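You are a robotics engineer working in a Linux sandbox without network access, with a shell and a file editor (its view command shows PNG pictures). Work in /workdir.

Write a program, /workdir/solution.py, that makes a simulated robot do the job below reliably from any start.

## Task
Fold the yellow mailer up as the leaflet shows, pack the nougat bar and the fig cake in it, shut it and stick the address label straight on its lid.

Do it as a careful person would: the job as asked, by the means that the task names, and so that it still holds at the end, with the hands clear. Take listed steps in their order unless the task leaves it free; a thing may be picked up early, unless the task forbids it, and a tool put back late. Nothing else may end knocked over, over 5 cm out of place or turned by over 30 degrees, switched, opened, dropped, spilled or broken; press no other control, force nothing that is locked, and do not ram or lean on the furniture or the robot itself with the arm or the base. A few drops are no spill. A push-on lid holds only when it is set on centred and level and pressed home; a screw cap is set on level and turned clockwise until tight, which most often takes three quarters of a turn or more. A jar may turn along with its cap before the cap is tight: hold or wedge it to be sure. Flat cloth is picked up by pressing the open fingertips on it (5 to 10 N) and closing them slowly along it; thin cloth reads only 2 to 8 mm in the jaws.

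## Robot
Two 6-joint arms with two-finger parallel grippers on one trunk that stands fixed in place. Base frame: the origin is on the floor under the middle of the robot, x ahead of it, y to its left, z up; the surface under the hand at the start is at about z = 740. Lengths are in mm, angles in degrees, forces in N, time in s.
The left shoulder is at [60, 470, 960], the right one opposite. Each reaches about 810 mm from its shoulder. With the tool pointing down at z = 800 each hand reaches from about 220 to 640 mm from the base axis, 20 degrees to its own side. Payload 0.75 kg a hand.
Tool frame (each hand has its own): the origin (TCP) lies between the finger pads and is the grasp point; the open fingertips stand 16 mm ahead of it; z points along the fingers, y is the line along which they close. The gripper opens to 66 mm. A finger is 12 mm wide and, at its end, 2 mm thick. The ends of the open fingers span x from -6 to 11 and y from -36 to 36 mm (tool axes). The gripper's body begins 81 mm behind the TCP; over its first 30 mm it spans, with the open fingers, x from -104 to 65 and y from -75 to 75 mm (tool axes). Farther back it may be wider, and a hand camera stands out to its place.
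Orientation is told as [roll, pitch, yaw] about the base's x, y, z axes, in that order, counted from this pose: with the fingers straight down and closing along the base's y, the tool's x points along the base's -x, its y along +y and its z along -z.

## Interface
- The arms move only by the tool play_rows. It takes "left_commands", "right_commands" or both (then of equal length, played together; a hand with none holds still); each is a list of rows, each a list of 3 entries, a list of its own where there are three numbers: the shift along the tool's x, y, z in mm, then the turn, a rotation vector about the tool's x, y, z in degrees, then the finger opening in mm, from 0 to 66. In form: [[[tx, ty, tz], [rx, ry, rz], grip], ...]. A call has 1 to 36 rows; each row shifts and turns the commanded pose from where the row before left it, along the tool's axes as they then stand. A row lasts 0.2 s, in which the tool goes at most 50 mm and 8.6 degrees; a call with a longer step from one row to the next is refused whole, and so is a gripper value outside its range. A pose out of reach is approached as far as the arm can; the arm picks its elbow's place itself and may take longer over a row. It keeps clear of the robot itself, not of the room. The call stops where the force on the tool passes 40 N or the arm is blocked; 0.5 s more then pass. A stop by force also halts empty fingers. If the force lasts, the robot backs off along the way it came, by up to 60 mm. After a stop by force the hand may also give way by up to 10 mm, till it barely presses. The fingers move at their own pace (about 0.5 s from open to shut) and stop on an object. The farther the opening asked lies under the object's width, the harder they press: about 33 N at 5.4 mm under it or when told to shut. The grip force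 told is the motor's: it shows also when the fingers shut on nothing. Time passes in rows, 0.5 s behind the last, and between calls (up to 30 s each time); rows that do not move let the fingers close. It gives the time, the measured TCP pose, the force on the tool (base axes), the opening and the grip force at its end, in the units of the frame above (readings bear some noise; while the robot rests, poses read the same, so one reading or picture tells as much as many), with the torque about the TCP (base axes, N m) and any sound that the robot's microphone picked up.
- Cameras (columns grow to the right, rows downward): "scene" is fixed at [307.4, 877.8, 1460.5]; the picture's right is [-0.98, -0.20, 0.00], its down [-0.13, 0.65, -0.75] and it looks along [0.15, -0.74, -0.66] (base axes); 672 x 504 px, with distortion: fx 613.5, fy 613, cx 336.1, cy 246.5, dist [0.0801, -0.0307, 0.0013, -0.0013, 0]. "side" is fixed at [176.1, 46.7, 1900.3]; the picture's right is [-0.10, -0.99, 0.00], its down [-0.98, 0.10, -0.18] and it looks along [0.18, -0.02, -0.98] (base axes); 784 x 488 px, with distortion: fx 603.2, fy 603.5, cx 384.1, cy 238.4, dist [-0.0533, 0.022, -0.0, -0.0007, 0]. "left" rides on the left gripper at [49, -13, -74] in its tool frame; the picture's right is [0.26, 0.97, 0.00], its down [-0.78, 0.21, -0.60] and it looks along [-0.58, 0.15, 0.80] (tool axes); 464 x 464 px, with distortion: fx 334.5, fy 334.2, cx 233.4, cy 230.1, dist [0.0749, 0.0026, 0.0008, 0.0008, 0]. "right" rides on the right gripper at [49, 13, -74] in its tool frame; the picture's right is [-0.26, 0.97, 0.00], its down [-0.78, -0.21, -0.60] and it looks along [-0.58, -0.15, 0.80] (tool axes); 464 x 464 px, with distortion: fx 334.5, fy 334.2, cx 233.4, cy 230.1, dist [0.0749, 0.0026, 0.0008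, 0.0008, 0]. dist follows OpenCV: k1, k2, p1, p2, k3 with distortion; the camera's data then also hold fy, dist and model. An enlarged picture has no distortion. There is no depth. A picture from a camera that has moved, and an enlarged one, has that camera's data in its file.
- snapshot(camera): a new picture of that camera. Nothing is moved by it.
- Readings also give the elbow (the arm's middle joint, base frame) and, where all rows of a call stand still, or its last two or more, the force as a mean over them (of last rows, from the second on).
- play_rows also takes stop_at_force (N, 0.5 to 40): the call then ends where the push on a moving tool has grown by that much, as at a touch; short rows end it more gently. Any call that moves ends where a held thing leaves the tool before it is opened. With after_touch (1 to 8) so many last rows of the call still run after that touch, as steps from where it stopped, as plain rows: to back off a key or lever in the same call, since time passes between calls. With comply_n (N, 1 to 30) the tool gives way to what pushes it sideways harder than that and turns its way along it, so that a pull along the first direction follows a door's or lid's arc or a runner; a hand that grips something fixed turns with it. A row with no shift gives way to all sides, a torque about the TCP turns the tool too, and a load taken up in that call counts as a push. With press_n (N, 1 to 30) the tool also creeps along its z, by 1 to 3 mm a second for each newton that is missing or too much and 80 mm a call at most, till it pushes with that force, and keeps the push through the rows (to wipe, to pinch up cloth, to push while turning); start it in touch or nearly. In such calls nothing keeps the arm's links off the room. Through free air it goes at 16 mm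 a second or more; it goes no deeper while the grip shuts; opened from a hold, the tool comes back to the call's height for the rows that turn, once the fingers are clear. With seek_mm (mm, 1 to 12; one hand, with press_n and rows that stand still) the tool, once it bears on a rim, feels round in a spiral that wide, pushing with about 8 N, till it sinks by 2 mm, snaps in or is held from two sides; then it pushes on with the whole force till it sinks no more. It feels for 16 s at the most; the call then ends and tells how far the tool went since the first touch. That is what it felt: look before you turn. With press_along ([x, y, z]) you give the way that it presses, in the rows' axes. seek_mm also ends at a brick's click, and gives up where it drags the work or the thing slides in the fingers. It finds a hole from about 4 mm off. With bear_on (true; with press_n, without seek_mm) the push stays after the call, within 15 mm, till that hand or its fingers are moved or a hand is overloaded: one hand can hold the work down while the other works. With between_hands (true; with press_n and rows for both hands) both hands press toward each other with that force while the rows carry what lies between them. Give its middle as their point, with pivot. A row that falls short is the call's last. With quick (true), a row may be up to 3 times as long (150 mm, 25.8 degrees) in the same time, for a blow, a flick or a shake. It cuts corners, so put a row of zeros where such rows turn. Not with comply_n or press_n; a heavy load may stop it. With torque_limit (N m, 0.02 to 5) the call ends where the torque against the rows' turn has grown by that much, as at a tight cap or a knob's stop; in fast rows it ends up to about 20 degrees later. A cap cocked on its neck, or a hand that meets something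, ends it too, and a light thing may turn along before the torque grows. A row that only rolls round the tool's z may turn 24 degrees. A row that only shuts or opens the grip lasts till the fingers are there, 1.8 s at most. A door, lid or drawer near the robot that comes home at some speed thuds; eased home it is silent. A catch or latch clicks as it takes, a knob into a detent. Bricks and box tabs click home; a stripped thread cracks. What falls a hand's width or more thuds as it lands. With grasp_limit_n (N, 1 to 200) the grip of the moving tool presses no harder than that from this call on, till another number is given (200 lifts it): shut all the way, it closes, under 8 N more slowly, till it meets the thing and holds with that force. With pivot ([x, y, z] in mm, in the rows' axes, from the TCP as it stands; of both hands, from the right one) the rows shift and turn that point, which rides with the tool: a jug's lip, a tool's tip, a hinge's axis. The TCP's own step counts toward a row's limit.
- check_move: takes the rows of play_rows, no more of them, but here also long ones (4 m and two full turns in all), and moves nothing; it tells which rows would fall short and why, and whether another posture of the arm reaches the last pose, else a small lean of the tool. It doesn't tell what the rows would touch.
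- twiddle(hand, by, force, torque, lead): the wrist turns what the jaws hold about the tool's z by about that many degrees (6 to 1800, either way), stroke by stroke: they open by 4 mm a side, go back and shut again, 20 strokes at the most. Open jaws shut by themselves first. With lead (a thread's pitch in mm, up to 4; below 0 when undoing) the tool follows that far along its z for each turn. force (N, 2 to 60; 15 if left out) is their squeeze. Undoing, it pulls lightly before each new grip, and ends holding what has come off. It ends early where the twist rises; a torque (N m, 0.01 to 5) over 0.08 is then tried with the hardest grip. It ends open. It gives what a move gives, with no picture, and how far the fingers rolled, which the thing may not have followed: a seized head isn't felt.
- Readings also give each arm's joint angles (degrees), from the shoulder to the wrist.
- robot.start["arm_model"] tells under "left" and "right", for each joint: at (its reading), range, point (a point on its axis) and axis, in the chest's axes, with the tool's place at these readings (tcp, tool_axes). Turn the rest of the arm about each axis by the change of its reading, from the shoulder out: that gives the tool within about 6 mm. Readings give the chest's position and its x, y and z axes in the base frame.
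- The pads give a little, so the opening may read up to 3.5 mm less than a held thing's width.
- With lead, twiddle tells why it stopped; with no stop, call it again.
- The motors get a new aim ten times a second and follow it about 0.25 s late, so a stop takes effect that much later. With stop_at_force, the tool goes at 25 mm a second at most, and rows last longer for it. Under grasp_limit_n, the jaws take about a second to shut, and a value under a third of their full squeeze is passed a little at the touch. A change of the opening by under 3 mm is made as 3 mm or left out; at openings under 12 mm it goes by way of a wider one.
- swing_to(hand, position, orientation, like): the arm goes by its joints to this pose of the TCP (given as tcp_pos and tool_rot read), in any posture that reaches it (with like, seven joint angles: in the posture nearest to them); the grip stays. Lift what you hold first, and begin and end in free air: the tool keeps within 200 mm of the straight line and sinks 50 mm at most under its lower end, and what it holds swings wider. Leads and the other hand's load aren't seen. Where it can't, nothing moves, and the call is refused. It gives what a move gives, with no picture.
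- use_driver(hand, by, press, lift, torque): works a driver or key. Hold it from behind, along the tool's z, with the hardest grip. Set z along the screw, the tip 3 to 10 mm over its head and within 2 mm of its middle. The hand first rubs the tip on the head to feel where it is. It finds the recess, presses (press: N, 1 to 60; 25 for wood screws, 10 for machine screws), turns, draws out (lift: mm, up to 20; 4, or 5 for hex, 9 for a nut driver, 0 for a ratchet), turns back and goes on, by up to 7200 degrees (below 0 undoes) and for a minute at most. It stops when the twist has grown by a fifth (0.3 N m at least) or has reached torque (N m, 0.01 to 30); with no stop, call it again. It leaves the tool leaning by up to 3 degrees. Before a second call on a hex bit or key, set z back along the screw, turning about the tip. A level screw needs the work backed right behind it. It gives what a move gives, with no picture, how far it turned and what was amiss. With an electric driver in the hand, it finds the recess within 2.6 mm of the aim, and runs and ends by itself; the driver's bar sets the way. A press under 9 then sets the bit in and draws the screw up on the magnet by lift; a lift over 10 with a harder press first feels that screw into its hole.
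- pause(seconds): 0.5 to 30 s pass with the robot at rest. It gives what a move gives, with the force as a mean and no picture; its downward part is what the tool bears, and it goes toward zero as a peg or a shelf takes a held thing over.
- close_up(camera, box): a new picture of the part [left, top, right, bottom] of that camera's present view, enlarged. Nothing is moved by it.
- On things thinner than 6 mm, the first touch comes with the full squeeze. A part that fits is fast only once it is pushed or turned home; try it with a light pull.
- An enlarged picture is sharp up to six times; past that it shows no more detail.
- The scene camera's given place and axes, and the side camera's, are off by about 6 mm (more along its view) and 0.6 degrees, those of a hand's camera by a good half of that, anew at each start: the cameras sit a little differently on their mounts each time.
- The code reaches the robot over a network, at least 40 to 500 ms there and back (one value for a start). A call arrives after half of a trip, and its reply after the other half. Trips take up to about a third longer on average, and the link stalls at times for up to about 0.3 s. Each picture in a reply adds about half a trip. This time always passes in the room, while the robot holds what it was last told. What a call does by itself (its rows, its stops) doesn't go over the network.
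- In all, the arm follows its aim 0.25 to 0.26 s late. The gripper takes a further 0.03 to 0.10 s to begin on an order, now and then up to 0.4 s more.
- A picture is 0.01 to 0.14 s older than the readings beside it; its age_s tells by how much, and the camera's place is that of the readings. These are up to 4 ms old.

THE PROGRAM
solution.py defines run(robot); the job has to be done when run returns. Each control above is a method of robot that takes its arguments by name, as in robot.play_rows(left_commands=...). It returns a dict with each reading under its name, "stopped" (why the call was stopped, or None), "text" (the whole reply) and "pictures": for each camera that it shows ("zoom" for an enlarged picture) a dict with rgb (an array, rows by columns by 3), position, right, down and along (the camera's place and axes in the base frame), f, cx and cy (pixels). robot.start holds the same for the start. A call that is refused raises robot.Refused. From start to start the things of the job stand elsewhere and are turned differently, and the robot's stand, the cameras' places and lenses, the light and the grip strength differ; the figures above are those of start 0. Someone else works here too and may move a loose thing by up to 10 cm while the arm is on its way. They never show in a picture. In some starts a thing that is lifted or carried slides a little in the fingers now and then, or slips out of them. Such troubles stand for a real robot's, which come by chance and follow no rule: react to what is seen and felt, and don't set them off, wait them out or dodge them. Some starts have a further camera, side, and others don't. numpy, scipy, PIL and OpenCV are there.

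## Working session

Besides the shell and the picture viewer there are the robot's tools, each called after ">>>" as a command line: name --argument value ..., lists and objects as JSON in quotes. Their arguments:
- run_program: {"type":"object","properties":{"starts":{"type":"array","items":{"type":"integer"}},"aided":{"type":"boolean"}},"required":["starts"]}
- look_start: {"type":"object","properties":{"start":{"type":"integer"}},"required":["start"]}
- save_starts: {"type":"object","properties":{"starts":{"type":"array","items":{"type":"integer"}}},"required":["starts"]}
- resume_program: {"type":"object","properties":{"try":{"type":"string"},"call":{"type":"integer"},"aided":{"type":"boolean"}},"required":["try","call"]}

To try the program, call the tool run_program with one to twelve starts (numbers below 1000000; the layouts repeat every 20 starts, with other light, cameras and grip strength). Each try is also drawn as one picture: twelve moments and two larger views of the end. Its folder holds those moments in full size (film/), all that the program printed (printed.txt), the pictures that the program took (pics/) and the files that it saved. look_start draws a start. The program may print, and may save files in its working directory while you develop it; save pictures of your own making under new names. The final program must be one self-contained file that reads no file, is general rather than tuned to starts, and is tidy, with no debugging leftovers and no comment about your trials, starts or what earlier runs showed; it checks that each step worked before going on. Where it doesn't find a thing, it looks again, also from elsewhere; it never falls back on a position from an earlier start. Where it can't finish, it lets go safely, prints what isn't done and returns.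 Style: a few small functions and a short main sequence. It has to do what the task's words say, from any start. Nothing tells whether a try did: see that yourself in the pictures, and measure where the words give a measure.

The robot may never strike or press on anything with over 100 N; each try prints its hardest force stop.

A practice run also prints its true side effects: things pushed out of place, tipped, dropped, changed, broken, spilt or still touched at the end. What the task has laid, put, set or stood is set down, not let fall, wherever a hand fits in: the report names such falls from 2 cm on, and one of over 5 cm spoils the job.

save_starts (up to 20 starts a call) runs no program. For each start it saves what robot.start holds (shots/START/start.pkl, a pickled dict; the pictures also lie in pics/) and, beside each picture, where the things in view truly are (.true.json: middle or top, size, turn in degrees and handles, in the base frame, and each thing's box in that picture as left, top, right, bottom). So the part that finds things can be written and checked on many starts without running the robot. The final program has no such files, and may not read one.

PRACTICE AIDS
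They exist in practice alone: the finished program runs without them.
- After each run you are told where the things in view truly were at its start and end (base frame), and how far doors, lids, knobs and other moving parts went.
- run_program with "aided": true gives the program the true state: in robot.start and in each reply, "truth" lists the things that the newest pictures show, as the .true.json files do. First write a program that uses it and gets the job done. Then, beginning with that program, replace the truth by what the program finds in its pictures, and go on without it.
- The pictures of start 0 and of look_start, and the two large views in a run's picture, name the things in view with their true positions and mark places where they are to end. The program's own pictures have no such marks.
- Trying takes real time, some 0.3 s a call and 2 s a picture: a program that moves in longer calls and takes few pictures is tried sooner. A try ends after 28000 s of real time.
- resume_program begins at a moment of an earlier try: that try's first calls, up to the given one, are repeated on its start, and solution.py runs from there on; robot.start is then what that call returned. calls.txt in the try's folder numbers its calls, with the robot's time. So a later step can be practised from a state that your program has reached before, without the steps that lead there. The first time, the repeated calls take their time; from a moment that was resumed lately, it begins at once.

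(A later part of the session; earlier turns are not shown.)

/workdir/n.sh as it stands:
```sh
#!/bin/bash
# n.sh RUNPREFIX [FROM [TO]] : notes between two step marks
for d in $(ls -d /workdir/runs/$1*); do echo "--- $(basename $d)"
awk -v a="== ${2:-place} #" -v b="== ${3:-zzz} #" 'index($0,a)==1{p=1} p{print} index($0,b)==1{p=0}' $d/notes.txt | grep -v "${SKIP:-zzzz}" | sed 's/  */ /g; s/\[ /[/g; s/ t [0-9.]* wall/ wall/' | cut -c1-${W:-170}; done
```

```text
truly, parts that move: yellow mailer right outer wall turns from 90 (shut) to 0 (open) degrees: -0 at the start, -0 to 1.6 on the way, 0.1 at the end; yellow mailer right front ear turns from 90 (shut) to 0 (open) degrees: -0 at the start, -7.4 to -0 on the way, -1.1 at the end; yellow mailer right wall top turns from 90 (shut) to 0 (open) degrees: 0 at the start, -0.2 to 0 on the way, -0 at the end; yellow mailer right inner wall turns from 90 (shut) to 0 (open) degrees: 0 at the start, -0.1 to 0 on the way, -0.1 at the end; yellow mailer right back ear turns from 90 (shut) to 0 (open) degrees: 0 at the start, -13.6 to 4 on the way, 0.3 at the end; yellow mailer front wall turns from 90 (shut) to 0 (open) degrees: 0 at the start, 0 to 141.3 on the way, 62.5 at the end; yellow mailer back wall turns from 90 (shut) to 0 (open) degrees: -0 at the start, -0 to 106.3 on the way, 55 at the end; yellow mailer left back ear turns from 90 (shut) to 0 (open) degrees: 0 at the start, 0 to 143.2 on the way, 74.1 at the end
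left side: the tabs of the left wall do not click
left side: stopped in row 5 (left hand): the force on the tool passed its limit at 40 N (the readings are from after the stop); the commanded pose is now the measured one
left side: the tabs of the left wall do not click
left side: the finger missed the front wall

start 122: the program ran to its end; ended at 463 s after 211 calls; force stops 2, the hardest at 40 N; side effects: none; picture: runs/078_start122/film.png
truly, at the start (base frame, mm): yellow mailer middle [498.0, 13.0, 741.0], turned 91.0 degrees; nougat bar middle [408.0, 324.0, 748.0], turned 156.0 degrees; yellow mailer inside top [494.0, 13.0, 743.0], turned 91.0 degrees; fig cake middle [525.0, 443.0, 749.0], turned 117.0 degrees; address label middle [421.0, -281.0, 816.0], turned -109.0 degrees; yellow mailer right back ear middle [408.0, 132.0, 741.0], turned to 0.0 degrees (shut 90.0, open 0.0); yellow mailer right lid wing middle [319.0, 118.0, 741.0], turned to 0.0 degrees (shut 90.0, open 0.0); yellow mailer right inner wall middle [493.0, 207.0, 741.0], turned to 0.0 degrees (shut 90.0, open 0.0); yellow mailer right wall top middle [494.0, 174.0, 741.0], turned to 0.0 degrees (shut 90.0, open 0.0); yellow mailer right outer wall middle [495.0, 141.0, 741.0], turned to -0.0 degrees (shut 90.0, open 0.0); yellow mailer left lid wing middle [324.0, -99.0, 741.0], turned to 0.0 degrees (shut 90.0, open 0.0); yellow mailer back wall middle [409.0, 11.0, 741.0], turned to -0.0 degrees (shut 90.0, open 0.0); yellow mailer lid middle [322.0, 9.0, 741.0], turned to -0.0 degrees (shut 90.0, open 0.0); yellow mailer tuck flap middle [239.0, 7.0, 741.0], turned to -0.0 degrees (shut 90.0, open 0.0); yellow mailer right front ear middle [582.0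, 137.0, 741.0], turned to -0.0 degrees (shut 90.0, open 0.0); yellow mailer left back ear middle [414.0, -110.0, 741.0], turned to 0.0 degrees (shut 90.0, open 0.0)
truly, at the end (base frame, mm): yellow mailer middle [428.0, 11.0, 742.0], turned 172.0 degrees; nougat bar middle [408.0, 324.0, 748.0], turned 156.0 degrees; yellow mailer inside top [427.0, 7.0, 743.0], turned 172.0 degrees; fig cake middle [525.0, 443.0, 749.0], turned 117.0 degrees; address label middle [448.0, -294.0, 815.0], turned -119.0 degrees; yellow mailer tuck flap middle [392.0, -246.0, 742.0], turned to 0.0 degrees (shut 90.0, open 0.0); label feeder middle [499.0, -322.0, 777.0], turned -119.0 degrees; yellow mailer right lid wing middle [295.0, -149.0, 742.0], turned to 0.4 degrees (shut 90.0, open 0.0); yellow mailer lid middle [403.0, -163.0, 742.0], turned to 0.0 degrees (shut 90.0, open 0.0); yellow mailer right front ear middle [320.0, 114.0, 742.0], turned to 0.3 degrees (shut 90.0, open 0.0); yellow mailer left lid wing middle [511.0, -179.0, 742.0], turned to 0.1 degrees (shut 90.0, open 0.0)
truly, parts that move: yellow mailer right back ear turns from 90 (shut) to 0 (open) degrees: 0 at the start, 0 to 0.2 on the way, 0.1 at the end; yellow mailer right lid wing turns from 90 (shut) to 0 (open) degrees: 0 at the start, -0.1 to 0.4 on the way, 0.4 at the end; yellow mailer right inner wall turns from 90 (shut) to 0 (open) degrees: 0 at the start, 0 to 0.5 on the way, 0.5 at the end; yellow mailer right wall top turns from 90 (shut) to 0 (open) degrees: 0 at the start, -0.3 to 1.3 on the way, 1.3 at the end; yellow mailer right outer wall turns from 90 (shut) to 0 (open) degrees: -0 at the start, -0 to 0.1 on the way, 0 at the end; yellow mailer left lid wing turns from 90 (shut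) to 0 (open) degrees: 0 at the start, 0 to 0.1 on the way, 0.1 at the end; yellow mailer back wall turns from 90 (shut) to 0 (open) degrees: -0 at the start, -0 to -0 on the way, -0 at the end; yellow mailer lid turns from 90 (shut) to 0 (open) degrees: -0 at the start, -0.1 to -0 on the way, 0 at the end
place: the mailer is not where it should be
place: the mailer is not where it should be
place: stopped in row 36 (left hand): the force on the tool passed its limit at 40 N (the readings are from after the stop); the commanded pose is now the measured one
place: stopped in row 31 (left hand): the force on the tool passed its limit at 40 N (the readings are from after the stop); the commanded pose is now the measured one

start 123: the program ran to its end; ended at 225 s after 121 calls; force stops 4, the hardest at 58 N; side effects: none; picture: runs/078_start123/film.png
truly, at the start (base frame, mm): yellow mailer middle [233.0, 138.0, 741.0], turned -81.0 degrees; nougat bar middle [449.0, 485.0, 748.0], turned -53.0 degrees; yellow mailer inside top [237.0, 138.0, 743.0], turned -81.0 degrees; fig cake middle [238.0, 419.0, 749.0], turned -154.0 degrees; address label middle [465.0, -336.0, 816.0], turned -73.0 degrees; yellow mailer right outer wall middle [253.0, 11.0, 741.0], turned to -0.0 degrees (shut 90.0, open 0.0); yellow mailer right back ear middle [338.0, 32.0, 741.0], turned to 0.0 degrees (shut 90.0, open 0.0); yellow mailer right wall top middle [259.0, -21.0, 741.0], turned to 0.0 degrees (shut 90.0, open 0.0); yellow mailer right inner wall middle [264.0, -53.0, 741.0], turned to 0.0 degrees (shut 90.0, open 0.0); yellow mailer back wall middle [320.0, 152.0, 741.0], turned to -0.0 degrees (shut 90.0, open 0.0); yellow mailer right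 front ear middle [166.0, 4.0, 741.0], turned to -0.0 degrees (shut 90.0, open 0.0); yellow mailer right lid wing middle [425.0, 59.0, 741.0], turned to 0.0 degrees (shut 90.0, open 0.0); yellow mailer front wall middle [146.0, 124.0, 741.0], turned to 0.0 degrees (shut 90.0, open 0.0); yellow mailer lid middle [406.0, 166.0, 741.0], turned to -0.0 degrees (shut 90.0, open 0.0); yellow mailer left back ear middle [299.0, 271.0, 741.0], turned to 0.0 degrees (shut 90.0, open 0.0); yellow mailer left outer wall middle [212.0, 264.0, 741.0], turned to -0.0 degrees (shut 90.0, open 0.0)
truly, at the end (base frame, mm): yellow mailer middle [233.0, 113.0, 742.0], turned -81.0 degrees; nougat bar middle [449.0, 485.0, 748.0], turned -53.0 degrees; yellow mailer inside top [237.0, 113.0, 743.0], turned -81.0 degrees; fig cake middle [238.0, 419.0, 749.0], turned -154.0 degrees; address label middle [465.0, -336.0, 816.0], turned -73.0 degrees; yellow mailer left inner wall middle [203.0, 304.0, 742.0], turned to 0.0 degrees (shut 90.0, open 0.0); yellow mailer left wall top middle [208.0, 272.0, 742.0], turned to 0.6 degrees (shut 90.0, open 0.0); yellow mailer left outer wall middle [213.0, 239.0, 742.0], turned to -0.0 degrees (shut 90.0, open 0.0); yellow mailer left back ear middle [300.0, 246.0, 742.0], turned to 0.0 degrees (shut 90.0, open 0.0); yellow mailer left lid wing middle [391.0, 247.0, 742.0], turned to 0.0 degrees (shut 90.0, open 0.0); yellow mailer left front ear middle [128.0, 219.0, 742.0], turned to 0.0 degrees (shut 90.0, open 0.0); label feeder middle [521.0, -319.0, 777.0], turned -73.0 degrees; yellow mailer back wall middle [320.0, 126.0, 742.0], turned to -0.0 degrees (shut 90.0, open 0.0); yellow mailer lid middle [406.0, 140.0, 742.0], turned to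 0.0 degrees (shut 90.0, open 0.0); yellow mailer front wall middle [146.0, 99.0, 742.0], turned to 0.0 degrees (shut 90.0, open 0.0); yellow mailer right inner wall middle [262.0, -78.0, 742.0], turned to 0.0 degrees (shut 90.0, open 0.0)
truly, parts that move: yellow mailer right outer wall turns from 90 (shut) to 0 (open) degrees: -0 at the start, -0 to -0 on the way, 0 at the end; yellow mailer right back ear turns from 90 (shut) to 0 (open) degrees: 0 at the start, 0 to 0 on the way, 0 at the end; yellow mailer right wall top turns from 90 (shut) to 0 (open) degrees: 0 at the start, -0.1 to 0 on the way, -0 at the end; yellow mailer right inner wall turns from 90 (shut) to 0 (open) degrees: 0 at the start, 0 to 0.1 on the way, 0 at the end; yellow mailer back wall turns from 90 (shut) to 0 (open) degrees: -0 at the start, -0 to -0 on the way, -0 at the end; yellow mailer right front ear turns from 90 (shut) to 0 (open) degrees: -0 at the start, -0 to -0 on the way, 0 at the end; yellow mailer right lid wing turns from 90 (shut) to 0 (open) degrees: 0 at the start, 0 to 0 on the way, 0 at the end; yellow mailer front wall turns from 90 (shut) to 0 (open) degrees: 0 at the start, 0 to 0 on the way, 0 at the end
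place: stopped in row 1 (left hand): the force on the tool passed its limit at 46 N (the readings are from after the stop); the commanded pose is now the measured one
place: stopped in row 2 (left hand): the force on the tool passed its limit at 50 N (the readings are from after the stop); the commanded pose is now the measured one
place: stopped in row 2 (left hand): the force on the tool passed its limit at 49 N (the readings are from after the stop); the commanded pose is now the measured one
place: stopped in row 2 (left hand): the force on the tool passed its limit at 58 N (the readings are from after the stop); the commanded pose is now the measured one

start 124: the program ran to its end; ended at 1152 s after 607 calls; force stops 2, the hardest at 49 N; side effects: none; picture: runs/078_start124/film.png
truly, at the start (base frame, mm): yellow mailer middle [346.0, 89.0, 741.0], turned -155.0 degrees; nougat bar middle [496.0, 336.0, 748.0], turned 102.0 degrees; yellow mailer inside top [348.0, 86.0, 743.0], turned -155.0 degrees; fig cake middle [253.0, 360.0, 749.0], turned -156.0 degrees; address label middle [246.0, -306.0, 816.0], turned -71.0 degrees; yellow mailer right back ear middle [273.0, -41.0, 741.0], turned to 0.0 degrees (shut 90.0, open 0.0); yellow mailer right outer wall middle [230.0, 35.0, 741.0], turned to -0.0 degrees (shut 90.0, open 0.0); yellow mailer right wall top middle [200.0, 21.0, 741.0], turned to 0.0 degrees (shut 90.0, open 0.0); yellow mailer back wall middle [384.0, 9.0, 741.0], turned to -0.0 degrees (shut 90.0, open 0.0); yellow mailer right inner wall middle [171.0, 7.0, 741.0], turned to 0.0 degrees (shut 90.0, open 0.0); yellow mailer right lid wing middle [323.0, -117.0, 741.0], turned to 0.0 degrees (shut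 90.0, open 0.0); yellow mailer right front ear middle [199.0, 117.0, 741.0], turned to -0.0 degrees (shut 90.0, open 0.0); yellow mailer lid middle [421.0, -70.0, 741.0], turned to -0.0 degrees (shut 90.0, open 0.0); yellow mailer front wall middle [308.0, 169.0, 741.0], turned to 0.0 degrees (shut 90.0, open 0.0); yellow mailer left back ear middle [493.0, 62.0, 741.0], turned to 0.0 degrees (shut 90.0, open 0.0); yellow mailer tuck flap middle [456.0, -145.0, 741.0], turned to -0.0 degrees (shut 90.0, open 0.0)
truly, at the end (base frame, mm): yellow mailer middle [528.0, 87.0, 741.0], turned -90.0 degrees; nougat bar middle [496.0, 83.0, 751.0], turned 91.0 degrees; yellow mailer inside top [532.0, 86.0, 743.0], turned -90.0 degrees; fig cake middle [553.0, 85.0, 752.0], turned -89.0 degrees; address label middle [246.0, -306.0, 816.0], turned -71.0 degrees; label feeder middle [301.0, -287.0, 777.0], turned -71.0 degrees; yellow mailer left front ear middle [496.0, 182.0, 769.0], turned to 89.5 degrees (shut 90.0, open 0.0); yellow mailer left lid wing middle [525.0, 172.0, 816.0], turned to 93.7 degrees (shut 90.0, open 0.0); yellow mailer tuck flap middle [465.0, 87.0, 863.0], turned to 40.1 degrees (shut 90.0, open 0.0); yellow mailer left wall top middle [528.0, 182.0, 800.0], turned to 92.6 degrees (shut 90.0, open 0.0); yellow mailer left outer wall middle [528.0, 185.0, 771.0], turned to 89.5 degrees (shut 90.0, open 0.0); yellow mailer left inner wall middle [528.0, 178.0, 771.0], turned to 86.7 degrees (shut 90.0, open 0.0)
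truly, parts that move: yellow mailer right back ear turns from 90 (shut) to 0 (open) degrees: 0 at the start, 0 to 161.3 on the way, 89.5 at the end; yellow mailer right outer wall turns from 90 (shut) to 0 (open) degrees: -0 at the start, -0 to 90.5 on the way, 89.6 at the end; yellow mailer right wall top turns from 90 (shut) to 0 (open) degrees: 0 at the start, 0 to 100.2 on the way, 93.2 at the end; yellow mailer back wall turns from 90 (shut) to 0 (open) degrees: -0 at the start, -0 to 106.5 on the way, 91.2 at the end; yellow mailer right inner wall turns from 90 (shut) to 0 (open) degrees: 0 at the start, 0 to 111.8 on the way, 86.1 at the end; yellow mailer right lid wing turns from 90 (shut) to 0 (open) degrees: 0 at the start, -0.5 to 172 on the way, 92.2 at the end; yellow mailer right front ear turns from 90 (shut) to 0 (open) degrees: -0 at the start, -7.4 to 158.1 on the way, 89.5 at the end; yellow mailer lid turns from 90 (shut) to 0 (open) degrees: -0 at the start, -4.2 to 88.5 on the way, 62.1 at the end
place: stopped in row 1 (right hand): the force on the tool passed its limit at 44 N (the readings are from after the stop); the commanded pose is now the measured one
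place: stopped in row 1 (right hand): the force on the tool passed its limit at 49 N (the readings are from after the stop); the commanded pose is now the measured one
shut: the lid does not stay shut
shut: the lid does not stay shut
shut: the lid does not stay shut
shut: the lid does not stay shut

start 125: the program ran to its end; ended at 796 s after 405 calls; force stops 1, the hardest at 40 N; side effects: none; picture: runs/078_start125/film.png
truly, at the start (base frame, mm): yellow mailer middle [340.0, -4.0, 741.0], turned -116.0 degrees; nougat bar middle [457.0, 350.0, 748.0], turned -177.0 degrees; yellow mailer inside top [344.0, -5.0, 743.0], turned -116.0 degrees; fig cake middle [298.0, 340.0, 749.0], turned 9.0 degrees; address label middle [510.0, -318.0, 816.0], turned -110.0 degrees; yellow mailer right back ear middle [364.0, -151.0, 741.0], turned to 0.0 degrees (shut 90.0, open 0.0); yellow mailer right lid wing middle [450.0, -180.0, 741.0], turned to 0.0 degrees (shut 90.0, open 0.0); yellow mailer back wall middle [420.0, -43.0, 741.0], turned to -0.0 degrees (shut 90.0, open 0.0); yellow mailer right outer wall middle [283.0, -118.0, 741.0], turned to -0.0 degrees (shut 90.0, open 0.0); yellow mailer lid middle [497.0, -82.0, 741.0], turned to -0.0 degrees (shut 90.0, open 0.0); yellow mailer right wall top middle [269.0, -148.0, 741.0], turned to 0.0 degrees (shut 90.0, open 0.0); yellow mailer right inner wall middle [254.0, -177.0, 741.0], turned to 0.0 degrees (shut 90.0, open 0.0); yellow mailer tuck flap middle [572.0, -119.0, 741.0], turned to -0.0 degrees (shut 90.0, open 0.0); yellow mailer left inner wall middle [426.0, 169.0, 741.0], turned to 0.0 degrees (shut 90.0, open 0.0); yellow mailer left front ear middle [316.0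, 144.0, 741.0], turned to -0.0 degrees (shut 90.0, open 0.0); yellow mailer right front ear middle [208.0, -73.0, 741.0], turned to -0.0 degrees (shut 90.0, open 0.0)
truly, at the end (base frame, mm): yellow mailer middle [445.0, 14.0, 741.0], turned -93.0 degrees; nougat bar middle [457.0, 350.0, 748.0], turned -177.0 degrees; yellow mailer inside top [449.0, 14.0, 743.0], turned -93.0 degrees; fig cake middle [298.0, 340.0, 749.0], turned 9.0 degrees; address label middle [510.0, -318.0, 816.0], turned -110.0 degrees; yellow mailer left wall top middle [451.0, 151.0, 790.0], turned to 32.7 degrees (shut 90.0, open 0.0); yellow mailer left inner wall middle [450.0, 127.0, 808.0], turned to 67.8 degrees (shut 90.0, open 0.0); yellow mailer left front ear middle [407.0, 117.0, 775.0], turned to 76.0 degrees (shut 90.0, open 0.0); yellow mailer left outer wall middle [450.0, 132.0, 764.0], turned to 49.5 degrees (shut 90.0, open 0.0); label feeder middle [565.0, -337.0, 777.0], turned -110.0 degrees; yellow mailer right inner wall middle [435.0, -179.0, 742.0], turned to 0.0 degrees (shut 90.0, open 0.0); yellow mailer left back ear middle [509.0, 113.0, 779.0], turned to 76.0 degrees (shut 90.0, open 0.0); yellow mailer front wall middle [378.0, 17.0, 770.0], turned to 74.5 degrees (shut 90.0, open 0.0); yellow mailer right front ear middle [372.0, -103.0, 769.0], turned to -1.0 degrees (shut 90.0, open 0.0); yellow mailer right wall top middle [437.0, -146.0, 742.0], turned to 0.0 degrees (shut 90.0, open 0.0); yellow mailer left lid wing middle [589.0, 116.0, 827.0], turned to -0.9 degrees (shut 90.0, open 0.0)
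truly, parts that move: yellow mailer right back ear turns from 90 (shut) to 0 (open) degrees: 0 at the start, -9.4 to 3.5 on the way, 1.5 at the end; yellow mailer right lid wing turns from 90 (shut) to 0 (open) degrees: 0 at the start, -11 to 1.9 on the way, -0.1 at the end; yellow mailer back wall turns from 90 (shut) to 0 (open) degrees: -0 at the start, -0 to 105.3 on the way, 54.5 at the end; yellow mailer right outer wall turns from 90 (shut) to 0 (open) degrees: -0 at the start, -0 to 1 on the way, 0.1 at the end; yellow mailer lid turns from 90 (shut) to 0 (open) degrees: -0 at the start, -0.7 to 1.2 on the way, -0.7 at the end; yellow mailer right wall top turns from 90 (shut) to 0 (open) degrees: 0 at the start, 0 to 0 on the way, 0 at the end; yellow mailer right inner wall turns from 90 (shut) to 0 (open) degrees: 0 at the start, 0 to 0 on the way, 0 at the end; yellow mailer tuck flap turns from 90 (shut) to 0 (open) degrees: -0 at the start, -0 to -0 on the way, 0 at the end
left side: the tabs of the left wall do not click
left side: stopped in row 6 (left hand): the force on the tool passed its limit at 40 N (the readings are from after the stop); the commanded pose is now the measured one
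left side: the tabs of the left wall do not click
left side: the tabs of the left wall do not click

start 126: the program ran to its end; ended at 194 s after 101 calls; force stops 0; side effects: none; picture: runs/078_start126/film.png
truly, at the start (base frame, mm): yellow mailer middle [293.0, 1.0, 741.0], turned -102.0 degrees; nougat bar middle [381.0, 505.0, 748.0], turned 155.0 degrees; yellow mailer inside top [297.0, 0.0, 743.0], turned -102.0 degrees; fig cake middle [289.0, 340.0, 749.0], turned 135.0 degrees; address label middle [347.0, -287.0, 816.0], turned -77.0 degrees; yellow mailer right outer wall middle [266.0, -124.0, 741.0], turned to -0.0 degrees (shut 90.0, open 0.0); yellow mailer front wall middle [207.0, 19.0, 741.0], turned to 0.0 degrees (shut 90.0, open 0.0); yellow mailer back wall middle [380.0, -18.0, 741.0], turned to -0.0 degrees (shut 90.0, open 0.0); yellow mailer right wall top middle [259.0, -156.0, 741.0], turned to 0.0 degrees (shut 90.0, open 0.0); yellow mailer right front ear middle [183.0, -99.0, 741.0], turned to -0.0 degrees (shut 90.0, open 0.0); yellow mailer right back ear middle [353.0, -136.0, 741.0], turned to 0.0 degrees (shut 90.0, open 0.0); yellow mailer right inner wall middle [253.0, -188.0, 741.0], turned to 0.0 degrees (shut 90.0, open 0.0); yellow mailer left outer wall middle [320.0, 126.0, 741.0], turned to -0.0 degrees (shut 90.0, open 0.0); yellow mailer lid middle [465.0, -36.0, 741.0], turned to -0.0 degrees (shut 90.0, open 0.0); yellow mailer left inner wall middle [334.0, 190.0, 741.0], turned to 0.0 degrees (shut 90.0, open 0.0); yellow mailer right lid wing middle [443.0, -143.0, 741.0], turned to 0.0 degrees (shut 90.0, open 0.0)
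truly, at the end (base frame, mm): yellow mailer middle [304.0, 4.0, 742.0], turned -101.0 degrees; nougat bar middle [381.0, 505.0, 748.0], turned 155.0 degrees; yellow mailer inside top [308.0, 3.0, 743.0], turned -101.0 degrees; fig cake middle [289.0, 340.0, 749.0], turned 135.0 degrees; address label middle [347.0, -287.0, 816.0], turned -77.0 degrees; yellow mailer left inner wall middle [340.0, 194.0, 741.0], turned to 0.0 degrees (shut 90.0, open 0.0); leaflet middle [723.0, 335.0, 873.0], turned -85.0 degrees; yellow mailer left wall top middle [334.0, 162.0, 742.0], turned to -0.0 degrees (shut 90.0, open 0.0); yellow mailer left back ear middle [412.0, 106.0, 742.0], turned to 0.0 degrees (shut 90.0, open 0.0); label feeder middle [403.0, -274.0, 777.0], turned -77.0 degrees; yellow mailer left outer wall middle [328.0, 130.0, 742.0], turned to -0.0 degrees (shut 90.0, open 0.0); yellow mailer left lid wing middle [498.0, 77.0, 742.0], turned to 0.0 degrees (shut 90.0, open 0.0); yellow mailer right inner wall middle [267.0, -186.0, 742.0], turned to 0.0 degrees (shut 90.0, open 0.0); yellow mailer left front ear middle [241.0, 139.0, 742.0], turned to 0.0 degrees (shut 90.0, open 0.0); yellow mailer right wall top middle [273.0, -154.0, 742.0], turned to 0.0 degrees (shut 90.0, open 0.0); yellow mailer right outer wall middle [279.0, -122.0, 742.0], turned to 0.0 degrees (shut 90.0, open 0.0)
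truly, parts that move: yellow mailer right outer wall turns from 90 (shut) to 0 (open) degrees: -0 at the start, -0 to -0 on the way, 0 at the end; yellow mailer front wall turns from 90 (shut) to 0 (open) degrees: 0 at the start, 0 to 0 on the way, 0 at the end; yellow mailer back wall turns from 90 (shut) to 0 (open) degrees: -0 at the start, -0 to -0 on the way, -0 at the end; yellow mailer right wall top turns from 90 (shut) to 0 (open) degrees: 0 at the start, 0 to 0 on the way, 0 at the end; yellow mailer right front ear turns from 90 (shut) to 0 (open) degrees: -0 at the start, -0 to -0 on the way, 0 at the end; yellow mailer right back ear turns from 90 (shut) to 0 (open) degrees: 0 at the start, 0 to 0 on the way, 0 at the end; yellow mailer right inner wall turns from 90 (shut) to 0 (open) degrees: 0 at the start, 0 to 0 on the way, 0 at the end; yellow mailer left outer wall turns from 90 (shut) to 0 (open) degrees: -0 at the start, -0 to -0 on the way, -0 at the end
place: the hands cannot get at the flat mailer
place: the hands cannot get at the flat mailer
place: the hands cannot get at the flat mailer
place: the hands cannot get at the flat mailer

start 127: the program ran to its end; ended at 1190 s after 700 calls; force stops 0; side effects: none; picture: runs/078_start127/film.png
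truly, at the start (base frame, mm): yellow mailer middle [295.0, 36.0, 741.0], turned -105.0 degrees; nougat bar middle [451.0, 324.0, 748.0], turned 111.0 degrees; yellow mailer inside top [299.0, 35.0, 743.0], turned -105.0 degrees; fig cake middle [308.0, 386.0, 749.0], turned -15.0 degrees; address label middle [396.0, -347.0, 816.0], turned -78.0 degrees; yellow mailer back wall middle [381.0, 12.0, 741.0], turned to -0.0 degrees (shut 90.0, open 0.0); yellow mailer right back ear middle [347.0, -104.0, 741.0], turned to 0.0 degrees (shut 90.0, open 0.0); yellow mailer right outer wall middle [261.0, -88.0, 741.0], turned to -0.0 degrees (shut 90.0, open 0.0); yellow mailer lid middle [464.0, -11.0, 741.0], turned to -0.0 degrees (shut 90.0, open 0.0); yellow mailer right lid wing middle [436.0, -116.0, 741.0], turned to 0.0 degrees (shut 90.0, open 0.0); yellow mailer right wall top middle [252.0, -119.0, 741.0], turned to 0.0 degrees (shut 90.0, open 0.0); yellow mailer right inner wall middle [244.0, -150.0, 741.0], turned to 0.0 degrees (shut 90.0, open 0.0); yellow mailer left back ear middle [411.0, 129.0, 741.0], turned to 0.0 degrees (shut 90.0, open 0.0); yellow mailer front wall middle [210.0, 59.0, 741.0], turned to 0.0 degrees (shut 90.0, open 0.0); yellow mailer right front ear middle [179.0, -58.0, 741.0], turned to -0.0 degrees (shut 90.0, open 0.0); yellow mailer left lid wing middle [494.0, 94.0, 741.0], turned to 0.0 degrees (shut 90.0, open 0.0)
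truly, at the end (base frame, mm): yellow mailer middle [476.0, 98.0, 741.0], turned -89.0 degrees; nougat bar middle [442.0, 102.0, 751.0], turned -89.0 degrees; yellow mailer inside top [480.0, 98.0, 743.0], turned -89.0 degrees; fig cake middle [495.0, 98.0, 752.0], turned 91.0 degrees; address label middle [396.0, -347.0, 816.0], turned -78.0 degrees; label feeder middle [453.0, -335.0, 777.0], turned -78.0 degrees; yellow mailer left lid wing middle [472.0, 184.0, 815.0], turned to 92.1 degrees (shut 90.0, open 0.0); yellow mailer left wall top middle [475.0, 193.0, 801.0], turned to 85.0 degrees (shut 90.0, open 0.0); yellow mailer left front ear middle [442.0, 192.0, 769.0], turned to 89.5 degrees (shut 90.0, open 0.0); yellow mailer tuck flap middle [414.0, 97.0, 861.0], turned to 44.0 degrees (shut 90.0, open 0.0); yellow mailer left outer wall middle [475.0, 196.0, 771.0], turned to 89.6 degrees (shut 90.0, open 0.0); yellow mailer left inner wall middle [475.0, 189.0, 772.0], turned to 94.3 degrees (shut 90.0, open 0.0); yellow mailer left back ear middle [507.0, 194.0, 769.0], turned to 89.5 degrees (shut 90.0, open 0.0); yellow mailer front wall middle [418.0, 97.0, 771.0], turned to 90.9 degrees (shut 90.0, open 0.0); yellow mailer lid middle [486.0, 98.0, 833.0], turned to 54.5 degrees (shut 90.0, open 0.0)
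truly, parts that move: yellow mailer back wall turns from 90 (shut) to 0 (open) degrees: -0 at the start, -0 to 106 on the way, 91 at the end; yellow mailer right back ear turns from 90 (shut) to 0 (open) degrees: 0 at the start, 0 to 162.9 on the way, 89.5 at the end; yellow mailer right outer wall turns from 90 (shut) to 0 (open) degrees: -0 at the start, -0 to 90.4 on the way, 89.5 at the end; yellow mailer lid turns from 90 (shut) to 0 (open) degrees: -0 at the start, -3.9 to 87.7 on the way, 54.5 at the end; yellow mailer right lid wing turns from 90 (shut) to 0 (open) degrees: 0 at the start, -1.9 to 172 on the way, 92.9 at the end; yellow mailer right wall top turns from 90 (shut) to 0 (open) degrees: 0 at the start, 0 to 99.3 on the way, 92.3 at the end; yellow mailer right inner wall turns from 90 (shut) to 0 (open) degrees: 0 at the start, 0 to 107.6 on the way, 87 at the end; yellow mailer left back ear turns from 90 (shut) to 0 (open) degrees: 0 at the start, 0 to 142.9 on the way, 89.5 at the end
left side: the side flaps slipped off the finger
cake: the fig cake is not in the fingers
shut: the lid does not stay shut
shut: the lid does not stay shut
shut: the lid does not stay shut
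shut: the lid does not stay shut

start 129: the program ran to its end; ended at 861 s after 472 calls; force stops 0; side effects: none; picture: runs/078_start129/film.png
truly, at the start (base frame, mm): yellow mailer middle [331.0, -2.0, 741.0], turned 172.0 degrees; nougat bar middle [267.0, 380.0, 748.0], turned -151.0 degrees; yellow mailer inside top [331.0, -6.0, 743.0], turned 172.0 degrees; fig cake middle [432.0, 287.0, 749.0], turned 11.0 degrees; address label middle [391.0, -366.0, 816.0], turned -63.0 degrees; yellow mailer back wall middle [319.0, -90.0, 741.0], turned to -0.0 degrees (shut 90.0, open 0.0); yellow mailer left back ear middle [439.0, -105.0, 741.0], turned to 0.0 degrees (shut 90.0, open 0.0); yellow mailer lid middle [307.0, -176.0, 741.0], turned to -0.0 degrees (shut 90.0, open 0.0); yellow mailer left lid wing middle [414.0, -192.0, 741.0], turned to 0.0 degrees (shut 90.0, open 0.0); yellow mailer left outer wall middle [458.0, -20.0, 741.0], turned to -0.0 degrees (shut 90.0, open 0.0); yellow mailer right back ear middle [199.0, -71.0, 741.0], turned to 0.0 degrees (shut 90.0, open 0.0); yellow mailer left wall top middle [491.0, -25.0, 741.0], turned to 0.0 degrees (shut 90.0, open 0.0); yellow mailer right lid wing middle [199.0, -162.0, 741.0], turned to 0.0 degrees (shut 90.0, open 0.0); yellow mailer front wall middle [344.0, 85.0, 741.0], turned to 0.0 degrees (shut 90.0, open 0.0); yellow mailer right outer wall middle [205.0, 16.0, 741.0], turned to -0.0 degrees (shut 90.0, open 0.0); yellow mailer tuck flap middle [295.0, -258.0, 741.0], turned to -0.0 degrees (shut 90.0, open 0.0)
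truly, at the end (base frame, mm): yellow mailer middle [454.0, 1.0, 741.0], turned -94.0 degrees; nougat bar middle [267.0, 380.0, 748.0], turned -151.0 degrees; yellow mailer inside top [458.0, 1.0, 743.0], turned -94.0 degrees; fig cake middle [432.0, 288.0, 749.0], turned 10.0 degrees; address label middle [391.0, -366.0, 816.0], turned -63.0 degrees; label feeder middle [443.0, -340.0, 777.0], turned -63.0 degrees; leaflet middle [705.0, 325.0, 873.0], turned -92.0 degrees; yellow mailer left wall top middle [464.0, 138.0, 790.0], turned to 36.6 degrees (shut 90.0, open 0.0); yellow mailer left inner wall middle [462.0, 113.0, 808.0], turned to 63.6 degrees (shut 90.0, open 0.0); yellow mailer right inner wall middle [439.0, -191.0, 742.0], turned to -0.0 degrees (shut 90.0, open 0.0); yellow mailer left outer wall middle [463.0, 119.0, 764.0], turned to 49.9 degrees (shut 90.0, open 0.0); yellow mailer left front ear middle [420.0, 106.0, 775.0], turned to 74.4 degrees (shut 90.0, open 0.0); yellow mailer right front ear middle [378.0, -114.0, 769.0], turned to -1.0 degrees (shut 90.0, open 0.0); yellow mailer left lid wing middle [598.0, 99.0, 830.0], turned to -1.2 degrees (shut 90.0, open 0.0); yellow mailer left back ear middle [519.0, 98.0, 779.0], turned to 75.2 degrees (shut 90.0, open 0.0); yellow mailer right wall top middle [441.0, -159.0, 742.0], turned to -0.1 degrees (shut 90.0, open 0.0)
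truly, parts that move: yellow mailer back wall turns from 90 (shut) to 0 (open) degrees: -0 at the start, -0 to 106.6 on the way, 56.6 at the end; yellow mailer left back ear turns from 90 (shut) to 0 (open) degrees: 0 at the start, 0 to 144.6 on the way, 75.2 at the end; yellow mailer lid turns from 90 (shut) to 0 (open) degrees: -0 at the start, -3.5 to 1.1 on the way, -0.9 at the end; yellow mailer left lid wing turns from 90 (shut) to 0 (open) degrees: 0 at the start, -1.5 to 0.3 on the way, -1.2 at the end; yellow mailer left outer wall turns from 90 (shut) to 0 (open) degrees: -0 at the start, -0 to 92 on the way, 49.9 at the end; yellow mailer right back ear turns from 90 (shut) to 0 (open) degrees: 0 at the start, 0 to 3.3 on the way, 1.4 at the end; yellow mailer left wall top turns from 90 (shut) to 0 (open) degrees: 0 at the start, -0.1 to 79.5 on the way, 36.6 at the end; yellow mailer right lid wing turns from 90 (shut) to 0 (open) degrees: 0 at the start, -3.1 to 0.4 on the way, 0.4 at the end
left side: the tabs of the left wall do not click
left side: the tabs of the left wall do not click
left side: the tabs of the left wall do not click
left side: the tabs of the left wall do not click

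start 130: the program ran to its end; ended at 1093 s after 643 calls; force stops 0; side effects: none; picture: runs/078_start130/film.png
truly, at the start (base frame, mm): yellow mailer middle [360.0, 169.0, 741.0], turned 174.0 degrees; nougat bar middle [460.0, 310.0, 748.0], turned -13.0 degrees; yellow mailer inside top [359.0, 165.0, 743.0], turned 174.0 degrees; fig cake middle [487.0, 407.0, 749.0], turned -175.0 degrees; address label middle [468.0, -319.0, 816.0], turned -58.0 degrees; yellow mailer lid middle [341.0, -5.0, 741.0], turned to -0.0 degrees (shut 90.0, open 0.0); yellow mailer right lid wing middle [233.0, 5.0, 741.0], turned to 0.0 degrees (shut 90.0, open 0.0); yellow mailer back wall middle [350.0, 81.0, 741.0], turned to -0.0 degrees (shut 90.0, open 0.0); yellow mailer tuck flap middle [332.0, -88.0, 741.0], turned to -0.0 degrees (shut 90.0, open 0.0); yellow mailer right back ear middle [230.0, 95.0, 741.0], turned to 0.0 degrees (shut 90.0, open 0.0); yellow mailer left lid wing middle [449.0, -18.0, 741.0], turned to 0.0 degrees (shut 90.0, open 0.0); yellow mailer right outer wall middle [232.0, 183.0, 741.0], turned to -0.0 degrees (shut 90.0, open 0.0); yellow mailer left back ear middle [471.0, 70.0, 741.0], turned to 0.0 degrees (shut 90.0, open 0.0); yellow mailer front wall middle [369.0, 257.0, 741.0], turned to 0.0 degrees (shut 90.0, open 0.0); yellow mailer right front ear middle [248.0, 269.0, 741.0], turned to -0.0 degrees (shut 90.0, open 0.0); yellow mailer right wall top middle [200.0, 186.0, 741.0], turned to -0.0 degrees (shut 90.0, open 0.0)
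truly, at the end (base frame, mm): yellow mailer middle [445.0, 97.0, 741.0], turned -91.0 degrees; nougat bar middle [413.0, 100.0, 751.0], turned 90.0 degrees; yellow mailer inside top [449.0, 97.0, 743.0], turned -91.0 degrees; fig cake middle [465.0, 103.0, 752.0], turned -90.0 degrees; address label middle [468.0, -319.0, 816.0], turned -58.0 degrees; yellow mailer left lid wing middle [443.0, 183.0, 816.0], turned to 92.4 degrees (shut 90.0, open 0.0); yellow mailer left wall top middle [446.0, 193.0, 800.0], turned to 92.7 degrees (shut 90.0, open 0.0); yellow mailer tuck flap middle [383.0, 98.0, 861.0], turned to 45.5 degrees (shut 90.0, open 0.0); yellow mailer left outer wall middle [446.0, 196.0, 771.0], turned to 89.6 degrees (shut 90.0, open 0.0); yellow mailer left inner wall middle [446.0, 189.0, 771.0], turned to 86.6 degrees (shut 90.0, open 0.0); yellow mailer left back ear middle [479.0, 192.0, 769.0], turned to 89.5 degrees (shut 90.0, open 0.0); yellow mailer lid middle [456.0, 97.0, 833.0], turned to 54.1 degrees (shut 90.0, open 0.0); yellow mailer left front ear middle [414.0, 193.0, 769.0], turned to 89.5 degrees (shut 90.0, open 0.0); yellow mailer back wall middle [504.0, 97.0, 771.0], turned to 91.3 degrees (shut 90.0, open 0.0); yellow mailer front wall middle [387.0, 98.0, 771.0], turned to 91.0 degrees (shut 90.0, open 0.0); yellow mailer right lid wing middle [441.0, 12.0, 816.0], turned to 94.2 degrees (shut 90.0, open 0.0)
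truly, parts that move: yellow mailer lid turns from 90 (shut) to 0 (open) degrees: -0 at the start, -5.3 to 87.9 on the way, 54.1 at the end; yellow mailer right lid wing turns from 90 (shut) to 0 (open) degrees: 0 at the start, -4.2 to 172 on the way, 94.2 at the end; yellow mailer back wall turns from 90 (shut) to 0 (open) degrees: -0 at the start, -0 to 100.8 on the way, 91.3 at the end; yellow mailer tuck flap turns from 90 (shut) to 0 (open) degrees: -0 at the start, -0.7 to 90.3 on the way, 45.5 at the end; yellow mailer right back ear turns from 90 (shut) to 0 (open) degrees: 0 at the start, 0 to 162.4 on the way, 89.5 at the end; yellow mailer left lid wing turns from 90 (shut) to 0 (open) degrees: 0 at the start, 0 to 172 on the way, 92.4 at the end; yellow mailer right outer wall turns from 90 (shut) to 0 (open) degrees: -0 at the start, -0 to 90.4 on the way, 89.5 at the end; yellow mailer left back ear turns from 90 (shut) to 0 (open) degrees: 0 at the start, 0 to 146.3 on the way, 89.5 at the end
shut: the lid does not stay shut
shut: the lid does not stay shut
shut: the lid does not stay shut
shut: the lid does not stay shut

start 132: the program ran to its end; ended at 1105 s after 662 calls; force stops 0; side effects: none; picture: runs/078_start132/film.png
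truly, at the start (base frame, mm): yellow mailer middle [400.0, 37.0, 741.0], turned 61.0 degrees; nougat bar middle [433.0, 518.0, 748.0], turned 79.0 degrees; yellow mailer inside top [397.0, 39.0, 743.0], turned 61.0 degrees; fig cake middle [287.0, 420.0, 749.0], turned -59.0 degrees; address label middle [429.0, -290.0, 816.0], turned -79.0 degrees; yellow mailer left back ear middle [265.0, -26.0, 741.0], turned to 0.0 degrees (shut 90.0, open 0.0); yellow mailer left outer wall middle [337.0, -75.0, 741.0], turned to -0.0 degrees (shut 90.0, open 0.0); yellow mailer left wall top middle [321.0, -103.0, 741.0], turned to 0.0 degrees (shut 90.0, open 0.0); yellow mailer left inner wall middle [306.0, -132.0, 741.0], turned to 0.0 degrees (shut 90.0, open 0.0); yellow mailer right inner wall middle [495.0, 205.0, 741.0], turned to 0.0 degrees (shut 90.0, open 0.0); yellow mailer right back ear middle [383.0, 185.0, 741.0], turned to 0.0 degrees (shut 90.0, open 0.0); yellow mailer right lid wing middle [299.0, 218.0, 741.0], turned to 0.0 degrees (shut 90.0, open 0.0); yellow mailer left lid wing middle [193.0, 28.0, 741.0], turned to 0.0 degrees (shut 90.0, open 0.0); yellow mailer back wall middle [323.0, 80.0, 741.0], turned to -0.0 degrees (shut 90.0, open 0.0); yellow mailer right wall top middle [479.0, 177.0, 741.0], turned to 0.0 degrees (shut 90.0, open 0.0); yellow mailer left front ear middle [417.0, -111.0, 741.0], turned to -0.0 degrees (shut 90.0, open 0.0)
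truly, at the end (base frame, mm): yellow mailer middle [506.0, 84.0, 741.0], turned -92.0 degrees; nougat bar middle [473.0, 86.0, 751.0], turned 88.0 degrees; yellow mailer inside top [510.0, 84.0, 743.0], turned -92.0 degrees; fig cake middle [532.0, 81.0, 752.0], turned 87.0 degrees; address label middle [429.0, -290.0, 816.0], turned -79.0 degrees; label feeder middle [486.0, -279.0, 777.0], turned -79.0 degrees; yellow mailer left front ear middle [478.0, 180.0, 769.0], turned to 89.5 degrees (shut 90.0, open 0.0); yellow mailer left lid wing middle [507.0, 170.0, 815.0], turned to 93.0 degrees (shut 90.0, open 0.0); yellow mailer tuck flap middle [443.0, 86.0, 862.0], turned to 38.8 degrees (shut 90.0, open 0.0); yellow mailer left wall top middle [510.0, 179.0, 800.0], turned to 92.5 degrees (shut 90.0, open 0.0); yellow mailer left outer wall middle [511.0, 182.0, 771.0], turned to 89.5 degrees (shut 90.0, open 0.0); yellow mailer left inner wall middle [510.0, 175.0, 771.0], turned to 86.8 degrees (shut 90.0, open 0.0)
truly, parts that move: yellow mailer left back ear turns from 90 (shut) to 0 (open) degrees: 0 at the start, 0 to 147.1 on the way, 89.5 at the end; yellow mailer left outer wall turns from 90 (shut) to 0 (open) degrees: -0 at the start, -0 to 90.5 on the way, 89.5 at the end; yellow mailer left wall top turns from 90 (shut) to 0 (open) degrees: 0 at the start, -0.1 to 98.9 on the way, 92.5 at the end; yellow mailer left inner wall turns from 90 (shut) to 0 (open) degrees: 0 at the start, 0 to 112.4 on the way, 86.8 at the end; yellow mailer right inner wall turns from 90 (shut) to 0 (open) degrees: 0 at the start, 0 to 108.8 on the way, 87.2 at the end; yellow mailer right back ear turns from 90 (shut) to 0 (open) degrees: 0 at the start, 0 to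 162.5 on the way, 89.5 at the end; yellow mailer right lid wing turns from 90 (shut) to 0 (open) degrees: 0 at the start, -4.2 to 172 on the way, 94 at the end; yellow mailer left lid wing turns from 90 (shut) to 0 (open) degrees: 0 at the start, -0.5 to 172 on the way, 93 at the end
cake: the fig cake is not in the fingers
shut: the lid does not stay shut
shut: the lid does not stay shut
shut: the lid does not stay shut
shut: the lid does not stay shut
```

```bash
cd /workdir; for s in 122 123 126; do ./n.sh 078_start$s place front | head -32; done; ./n.sh 078_start124 place front | head -30; grep -c "fixed side" runs/078*/notes.txt
```

```text
--- 078_start122
== place #56 wall 219 pic 45 rows 150 cpu 21
plan [445.1 14.5 91.3] [445. 10. 260.] 18
spots ((190, 0), (-120, 85)) [445. 10. 140.]
 . dragged #63 L e[5 0 1] w0.0 g26 R e[-3 3 1] w0.0 g26 
look dragged #67 scle 0.91 [497 53 0 129] e[-3 1 0] 
plan [458. 21.3 128.7] [445. 10. 260.] 14
spots ((120, -85), (108, 183)) [445. 10. 180.]
 . dragged #74 L e[6 1 2] w0.0 g25 R e[-5 5 3] w0.0 g26 
look dragged #79 scleri 0.93 [470 57 0 158] e[-3 1 -1] 
plan [451.4 10.7 158.4] [445. 10. 260.] 11
spots ((120, -85), (120, 85)) [445. 10. 210.]
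 . dragged #86 L e[7 1 2] w0.0 g26 R e[-4 6 2] w0.0 g26 
look dragged #91 scleri 0.94 [452 58 0 162] e[-2 1 0] 
plan [436.2 10.3 162.1] [445. 10. 260.] 11
spots ((120, -85), (120, 85)) [435. 10. 210.]
 . dragged #97 L e[9 1 2] w0.0 g25 R e[-3 5 2] w0.0 g26 
look dragged #101 scri 0.93 [430 50 0 166] e[-3 1 0] 
plan [417.8 1.6 165.9] [445. 10. 260.] 10
spots ((120, -85), (108, 183)) [415. 0. 210.]
 . dragged #107 L e[9 2 2] w0.0 g26 R e[-10 5 1] w0.0 g26 
look dragged #111 scri 0.94 [406 30 0 170] e[-3 1 0] 
plan [397.4 -18.9 169.8] [445. 10. 260.] 10
spots ((-120, -85), (120, 85)) [425. 10. 220.]
 . dragged #117 L e[2 -1 -2] w0.0 g26 R e[1 2 3] w0.0 g26 
look dragged #121 scri 0.94 [419 30 0 168] e[-4 1 0] 
plan [408.1 -18.8 167.6] [445. 10. 260.] 10
spots ((-120, -85), (108, 183)) [425. 0. 210.]
 . dragged #127 L e[3 1 -2] w0.0 g26 R e[-16 9 1] w0.0 g26 
look dragged #131 scri 0.94 [427 37 0 167] e[-3 1 0] 
plan [415.7 -11.6 166.8] [445. 10. 260.] 10
spots ((120, -85), (108, 183)) [425. 0. 210.]
--- 078_start123
== place #58 wall 190 pic 54 rows 112 cpu 21
plan [283.9 144.2 -80.9] [445. 10. -100.] 17
spots ((-128, 0), (190, 0)) [425. 10. -100.]
TEXT []
TROUBLE stopped in row 1 (left hand): the force on the tool passed its limit at 46 N (the readings are from after the stop); the commanded pose is now the measured one #6
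look again #75 scsileri 0.82 [234 129 0 -81] e[1 -2 0] 
plan [283.8 137. -81.2] [445. 10. -100.] 17
spots ((-128, 0), (190, 0)) [425. 10. -100.]
TEXT []
TROUBLE stopped in row 2 (left hand): the force on the tool passed its limit at 50 N (the readings are from after the stop); the commanded pose is now the measured one #7
look again #91 scsileri 0.81 [234 123 0 -81] e[1 -1 0] 
plan [283.8 130.6 -81.2] [445. 10. -100.] 17
spots ((-128, 0), (190, 0)) [425. 10. -100.]
TEXT []
TROUBLE stopped in row 2 (left hand): the force on the tool passed its limit at 49 N (the readings are from after the stop); the commanded pose is now the measured one #9
look again #107 scsileri 0.81 [234 117 0 -81] e[1 -2 0] 
plan [283.7 125. -81.3] [445. 10. -100.] 17
spots ((-128, 0), (190, 0)) [425. 10. -100.]
TEXT []
TROUBLE stopped in row 2 (left hand): the force on the tool passed its limit at 58 N (the readings are from after the stop); the commanded pose is now the measured one #1
GAVE UP
--- 078_start126
== place #60 wall 208 pic 56 rows 130 cpu 19
plan [345.5 -6.5 -101.9] [445. 30. -100.] 11
spots ((-190, 0), (45, 256)) [355. 0. -100.]
 . dragged #66 L e[-1 -5 3] w0.0 g21 R e[-1 0 0] w0.0 g20 
look dragged #70 scsi 0.88 [307 7 0 -101] e[3 3 0] 
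plan [355.9 -2.5 -100.6] [445. 30. -100.] 10
TROUBLE the hands cannot get at the flat mailer #70 
look again #82 scsileri 0.92 [307 7 0 -101] e[3 3 0] 
plan [355.9 -2.3 -100.6] [445. 30. -100.] 10
TROUBLE the hands cannot get at the flat mailer #82 
look again #88 scsileri 0.91 [307 7 0 -101] e[3 3 0] 
plan [355.8 -2.3 -100.6] [445. 30. -100.] 10
TROUBLE the hands cannot get at the flat mailer #88 
look again #94 scsileri 0.92 [307 7 0 -101] e[3 3 0] 
plan [355.8 -2.5 -100.6] [445. 30. -100.] 10
TROUBLE the hands cannot get at the flat mailer #94 
GAVE UP
--- 078_start124
== place #43 wall 177 pic 33 rows 129 cpu 14
plan [366.5 46. -154.7] [445. -10. -100.] 9
spots ((-128, 0), (108, 183)) [435. 0. -110.]
TEXT []
TROUBLE stopped in row 1 (right hand): the force on the tool passed its limit at 44 N (the readings are from after the stop); the commanded pose is now the measured one #
look again #59 scleri 0.88 [345 96 0 -154] e[-1 2 0] 
plan [367.2 51.5 -153.9] [445. -10. -100.] 9
spots ((-128, 0), (108, 183)) [435. 0. -110.]
TEXT []
TROUBLE stopped in row 1 (right hand): the force on the tool passed its limit at 49 N (the readings are from after the stop); the commanded pose is now the measured one #
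look again #75 scleri 0.90 [346 101 0 -153] e[-1 2 0] 
plan [368.4 55.9 -153.3] [445. -10. -100.] 9
spots ((-128, 0), (108, 183)) [435. -0. -110.]
 . dragged #82 L e[3 2 2] w0.0 g26 R e[-4 3 1] w0.0 g26 
look dragged #86 scle 0.89 [369 44 0 -125] e[0 2 0] 
plan [410.4 15.5 -124.7] [445. -10. -100.] 4
spots ((-190, 0), (120, 85)) [445. -10. -100.]
 . dragged #92 L e[3 3 2] w0.0 g26 R e[-6 6 1] w0.0 g26 
look dragged #96 scri 0.93 [395 9 0 -103] e[0 3 0] 
plan [443.4 -2.9 -103.4] [445. -10. -100.] 2
== front #96 wall 443 pic 48 rows 368 cpu 26
runs/078_start120/notes.txt:1
runs/078_start121/notes.txt:1
runs/078_start122/notes.txt:0
runs/078_start123/notes.txt:1
runs/078_start124/notes.txt:0
runs/078_start125/notes.txt:1
runs/078_start126/notes.txt:1
runs/078_start127/notes.txt:1
runs/078_start129/notes.txt:1
runs/078_start130/notes.txt:1
runs/078_start132/notes.txt:0
runs/078_start138/notes.txt:1
```

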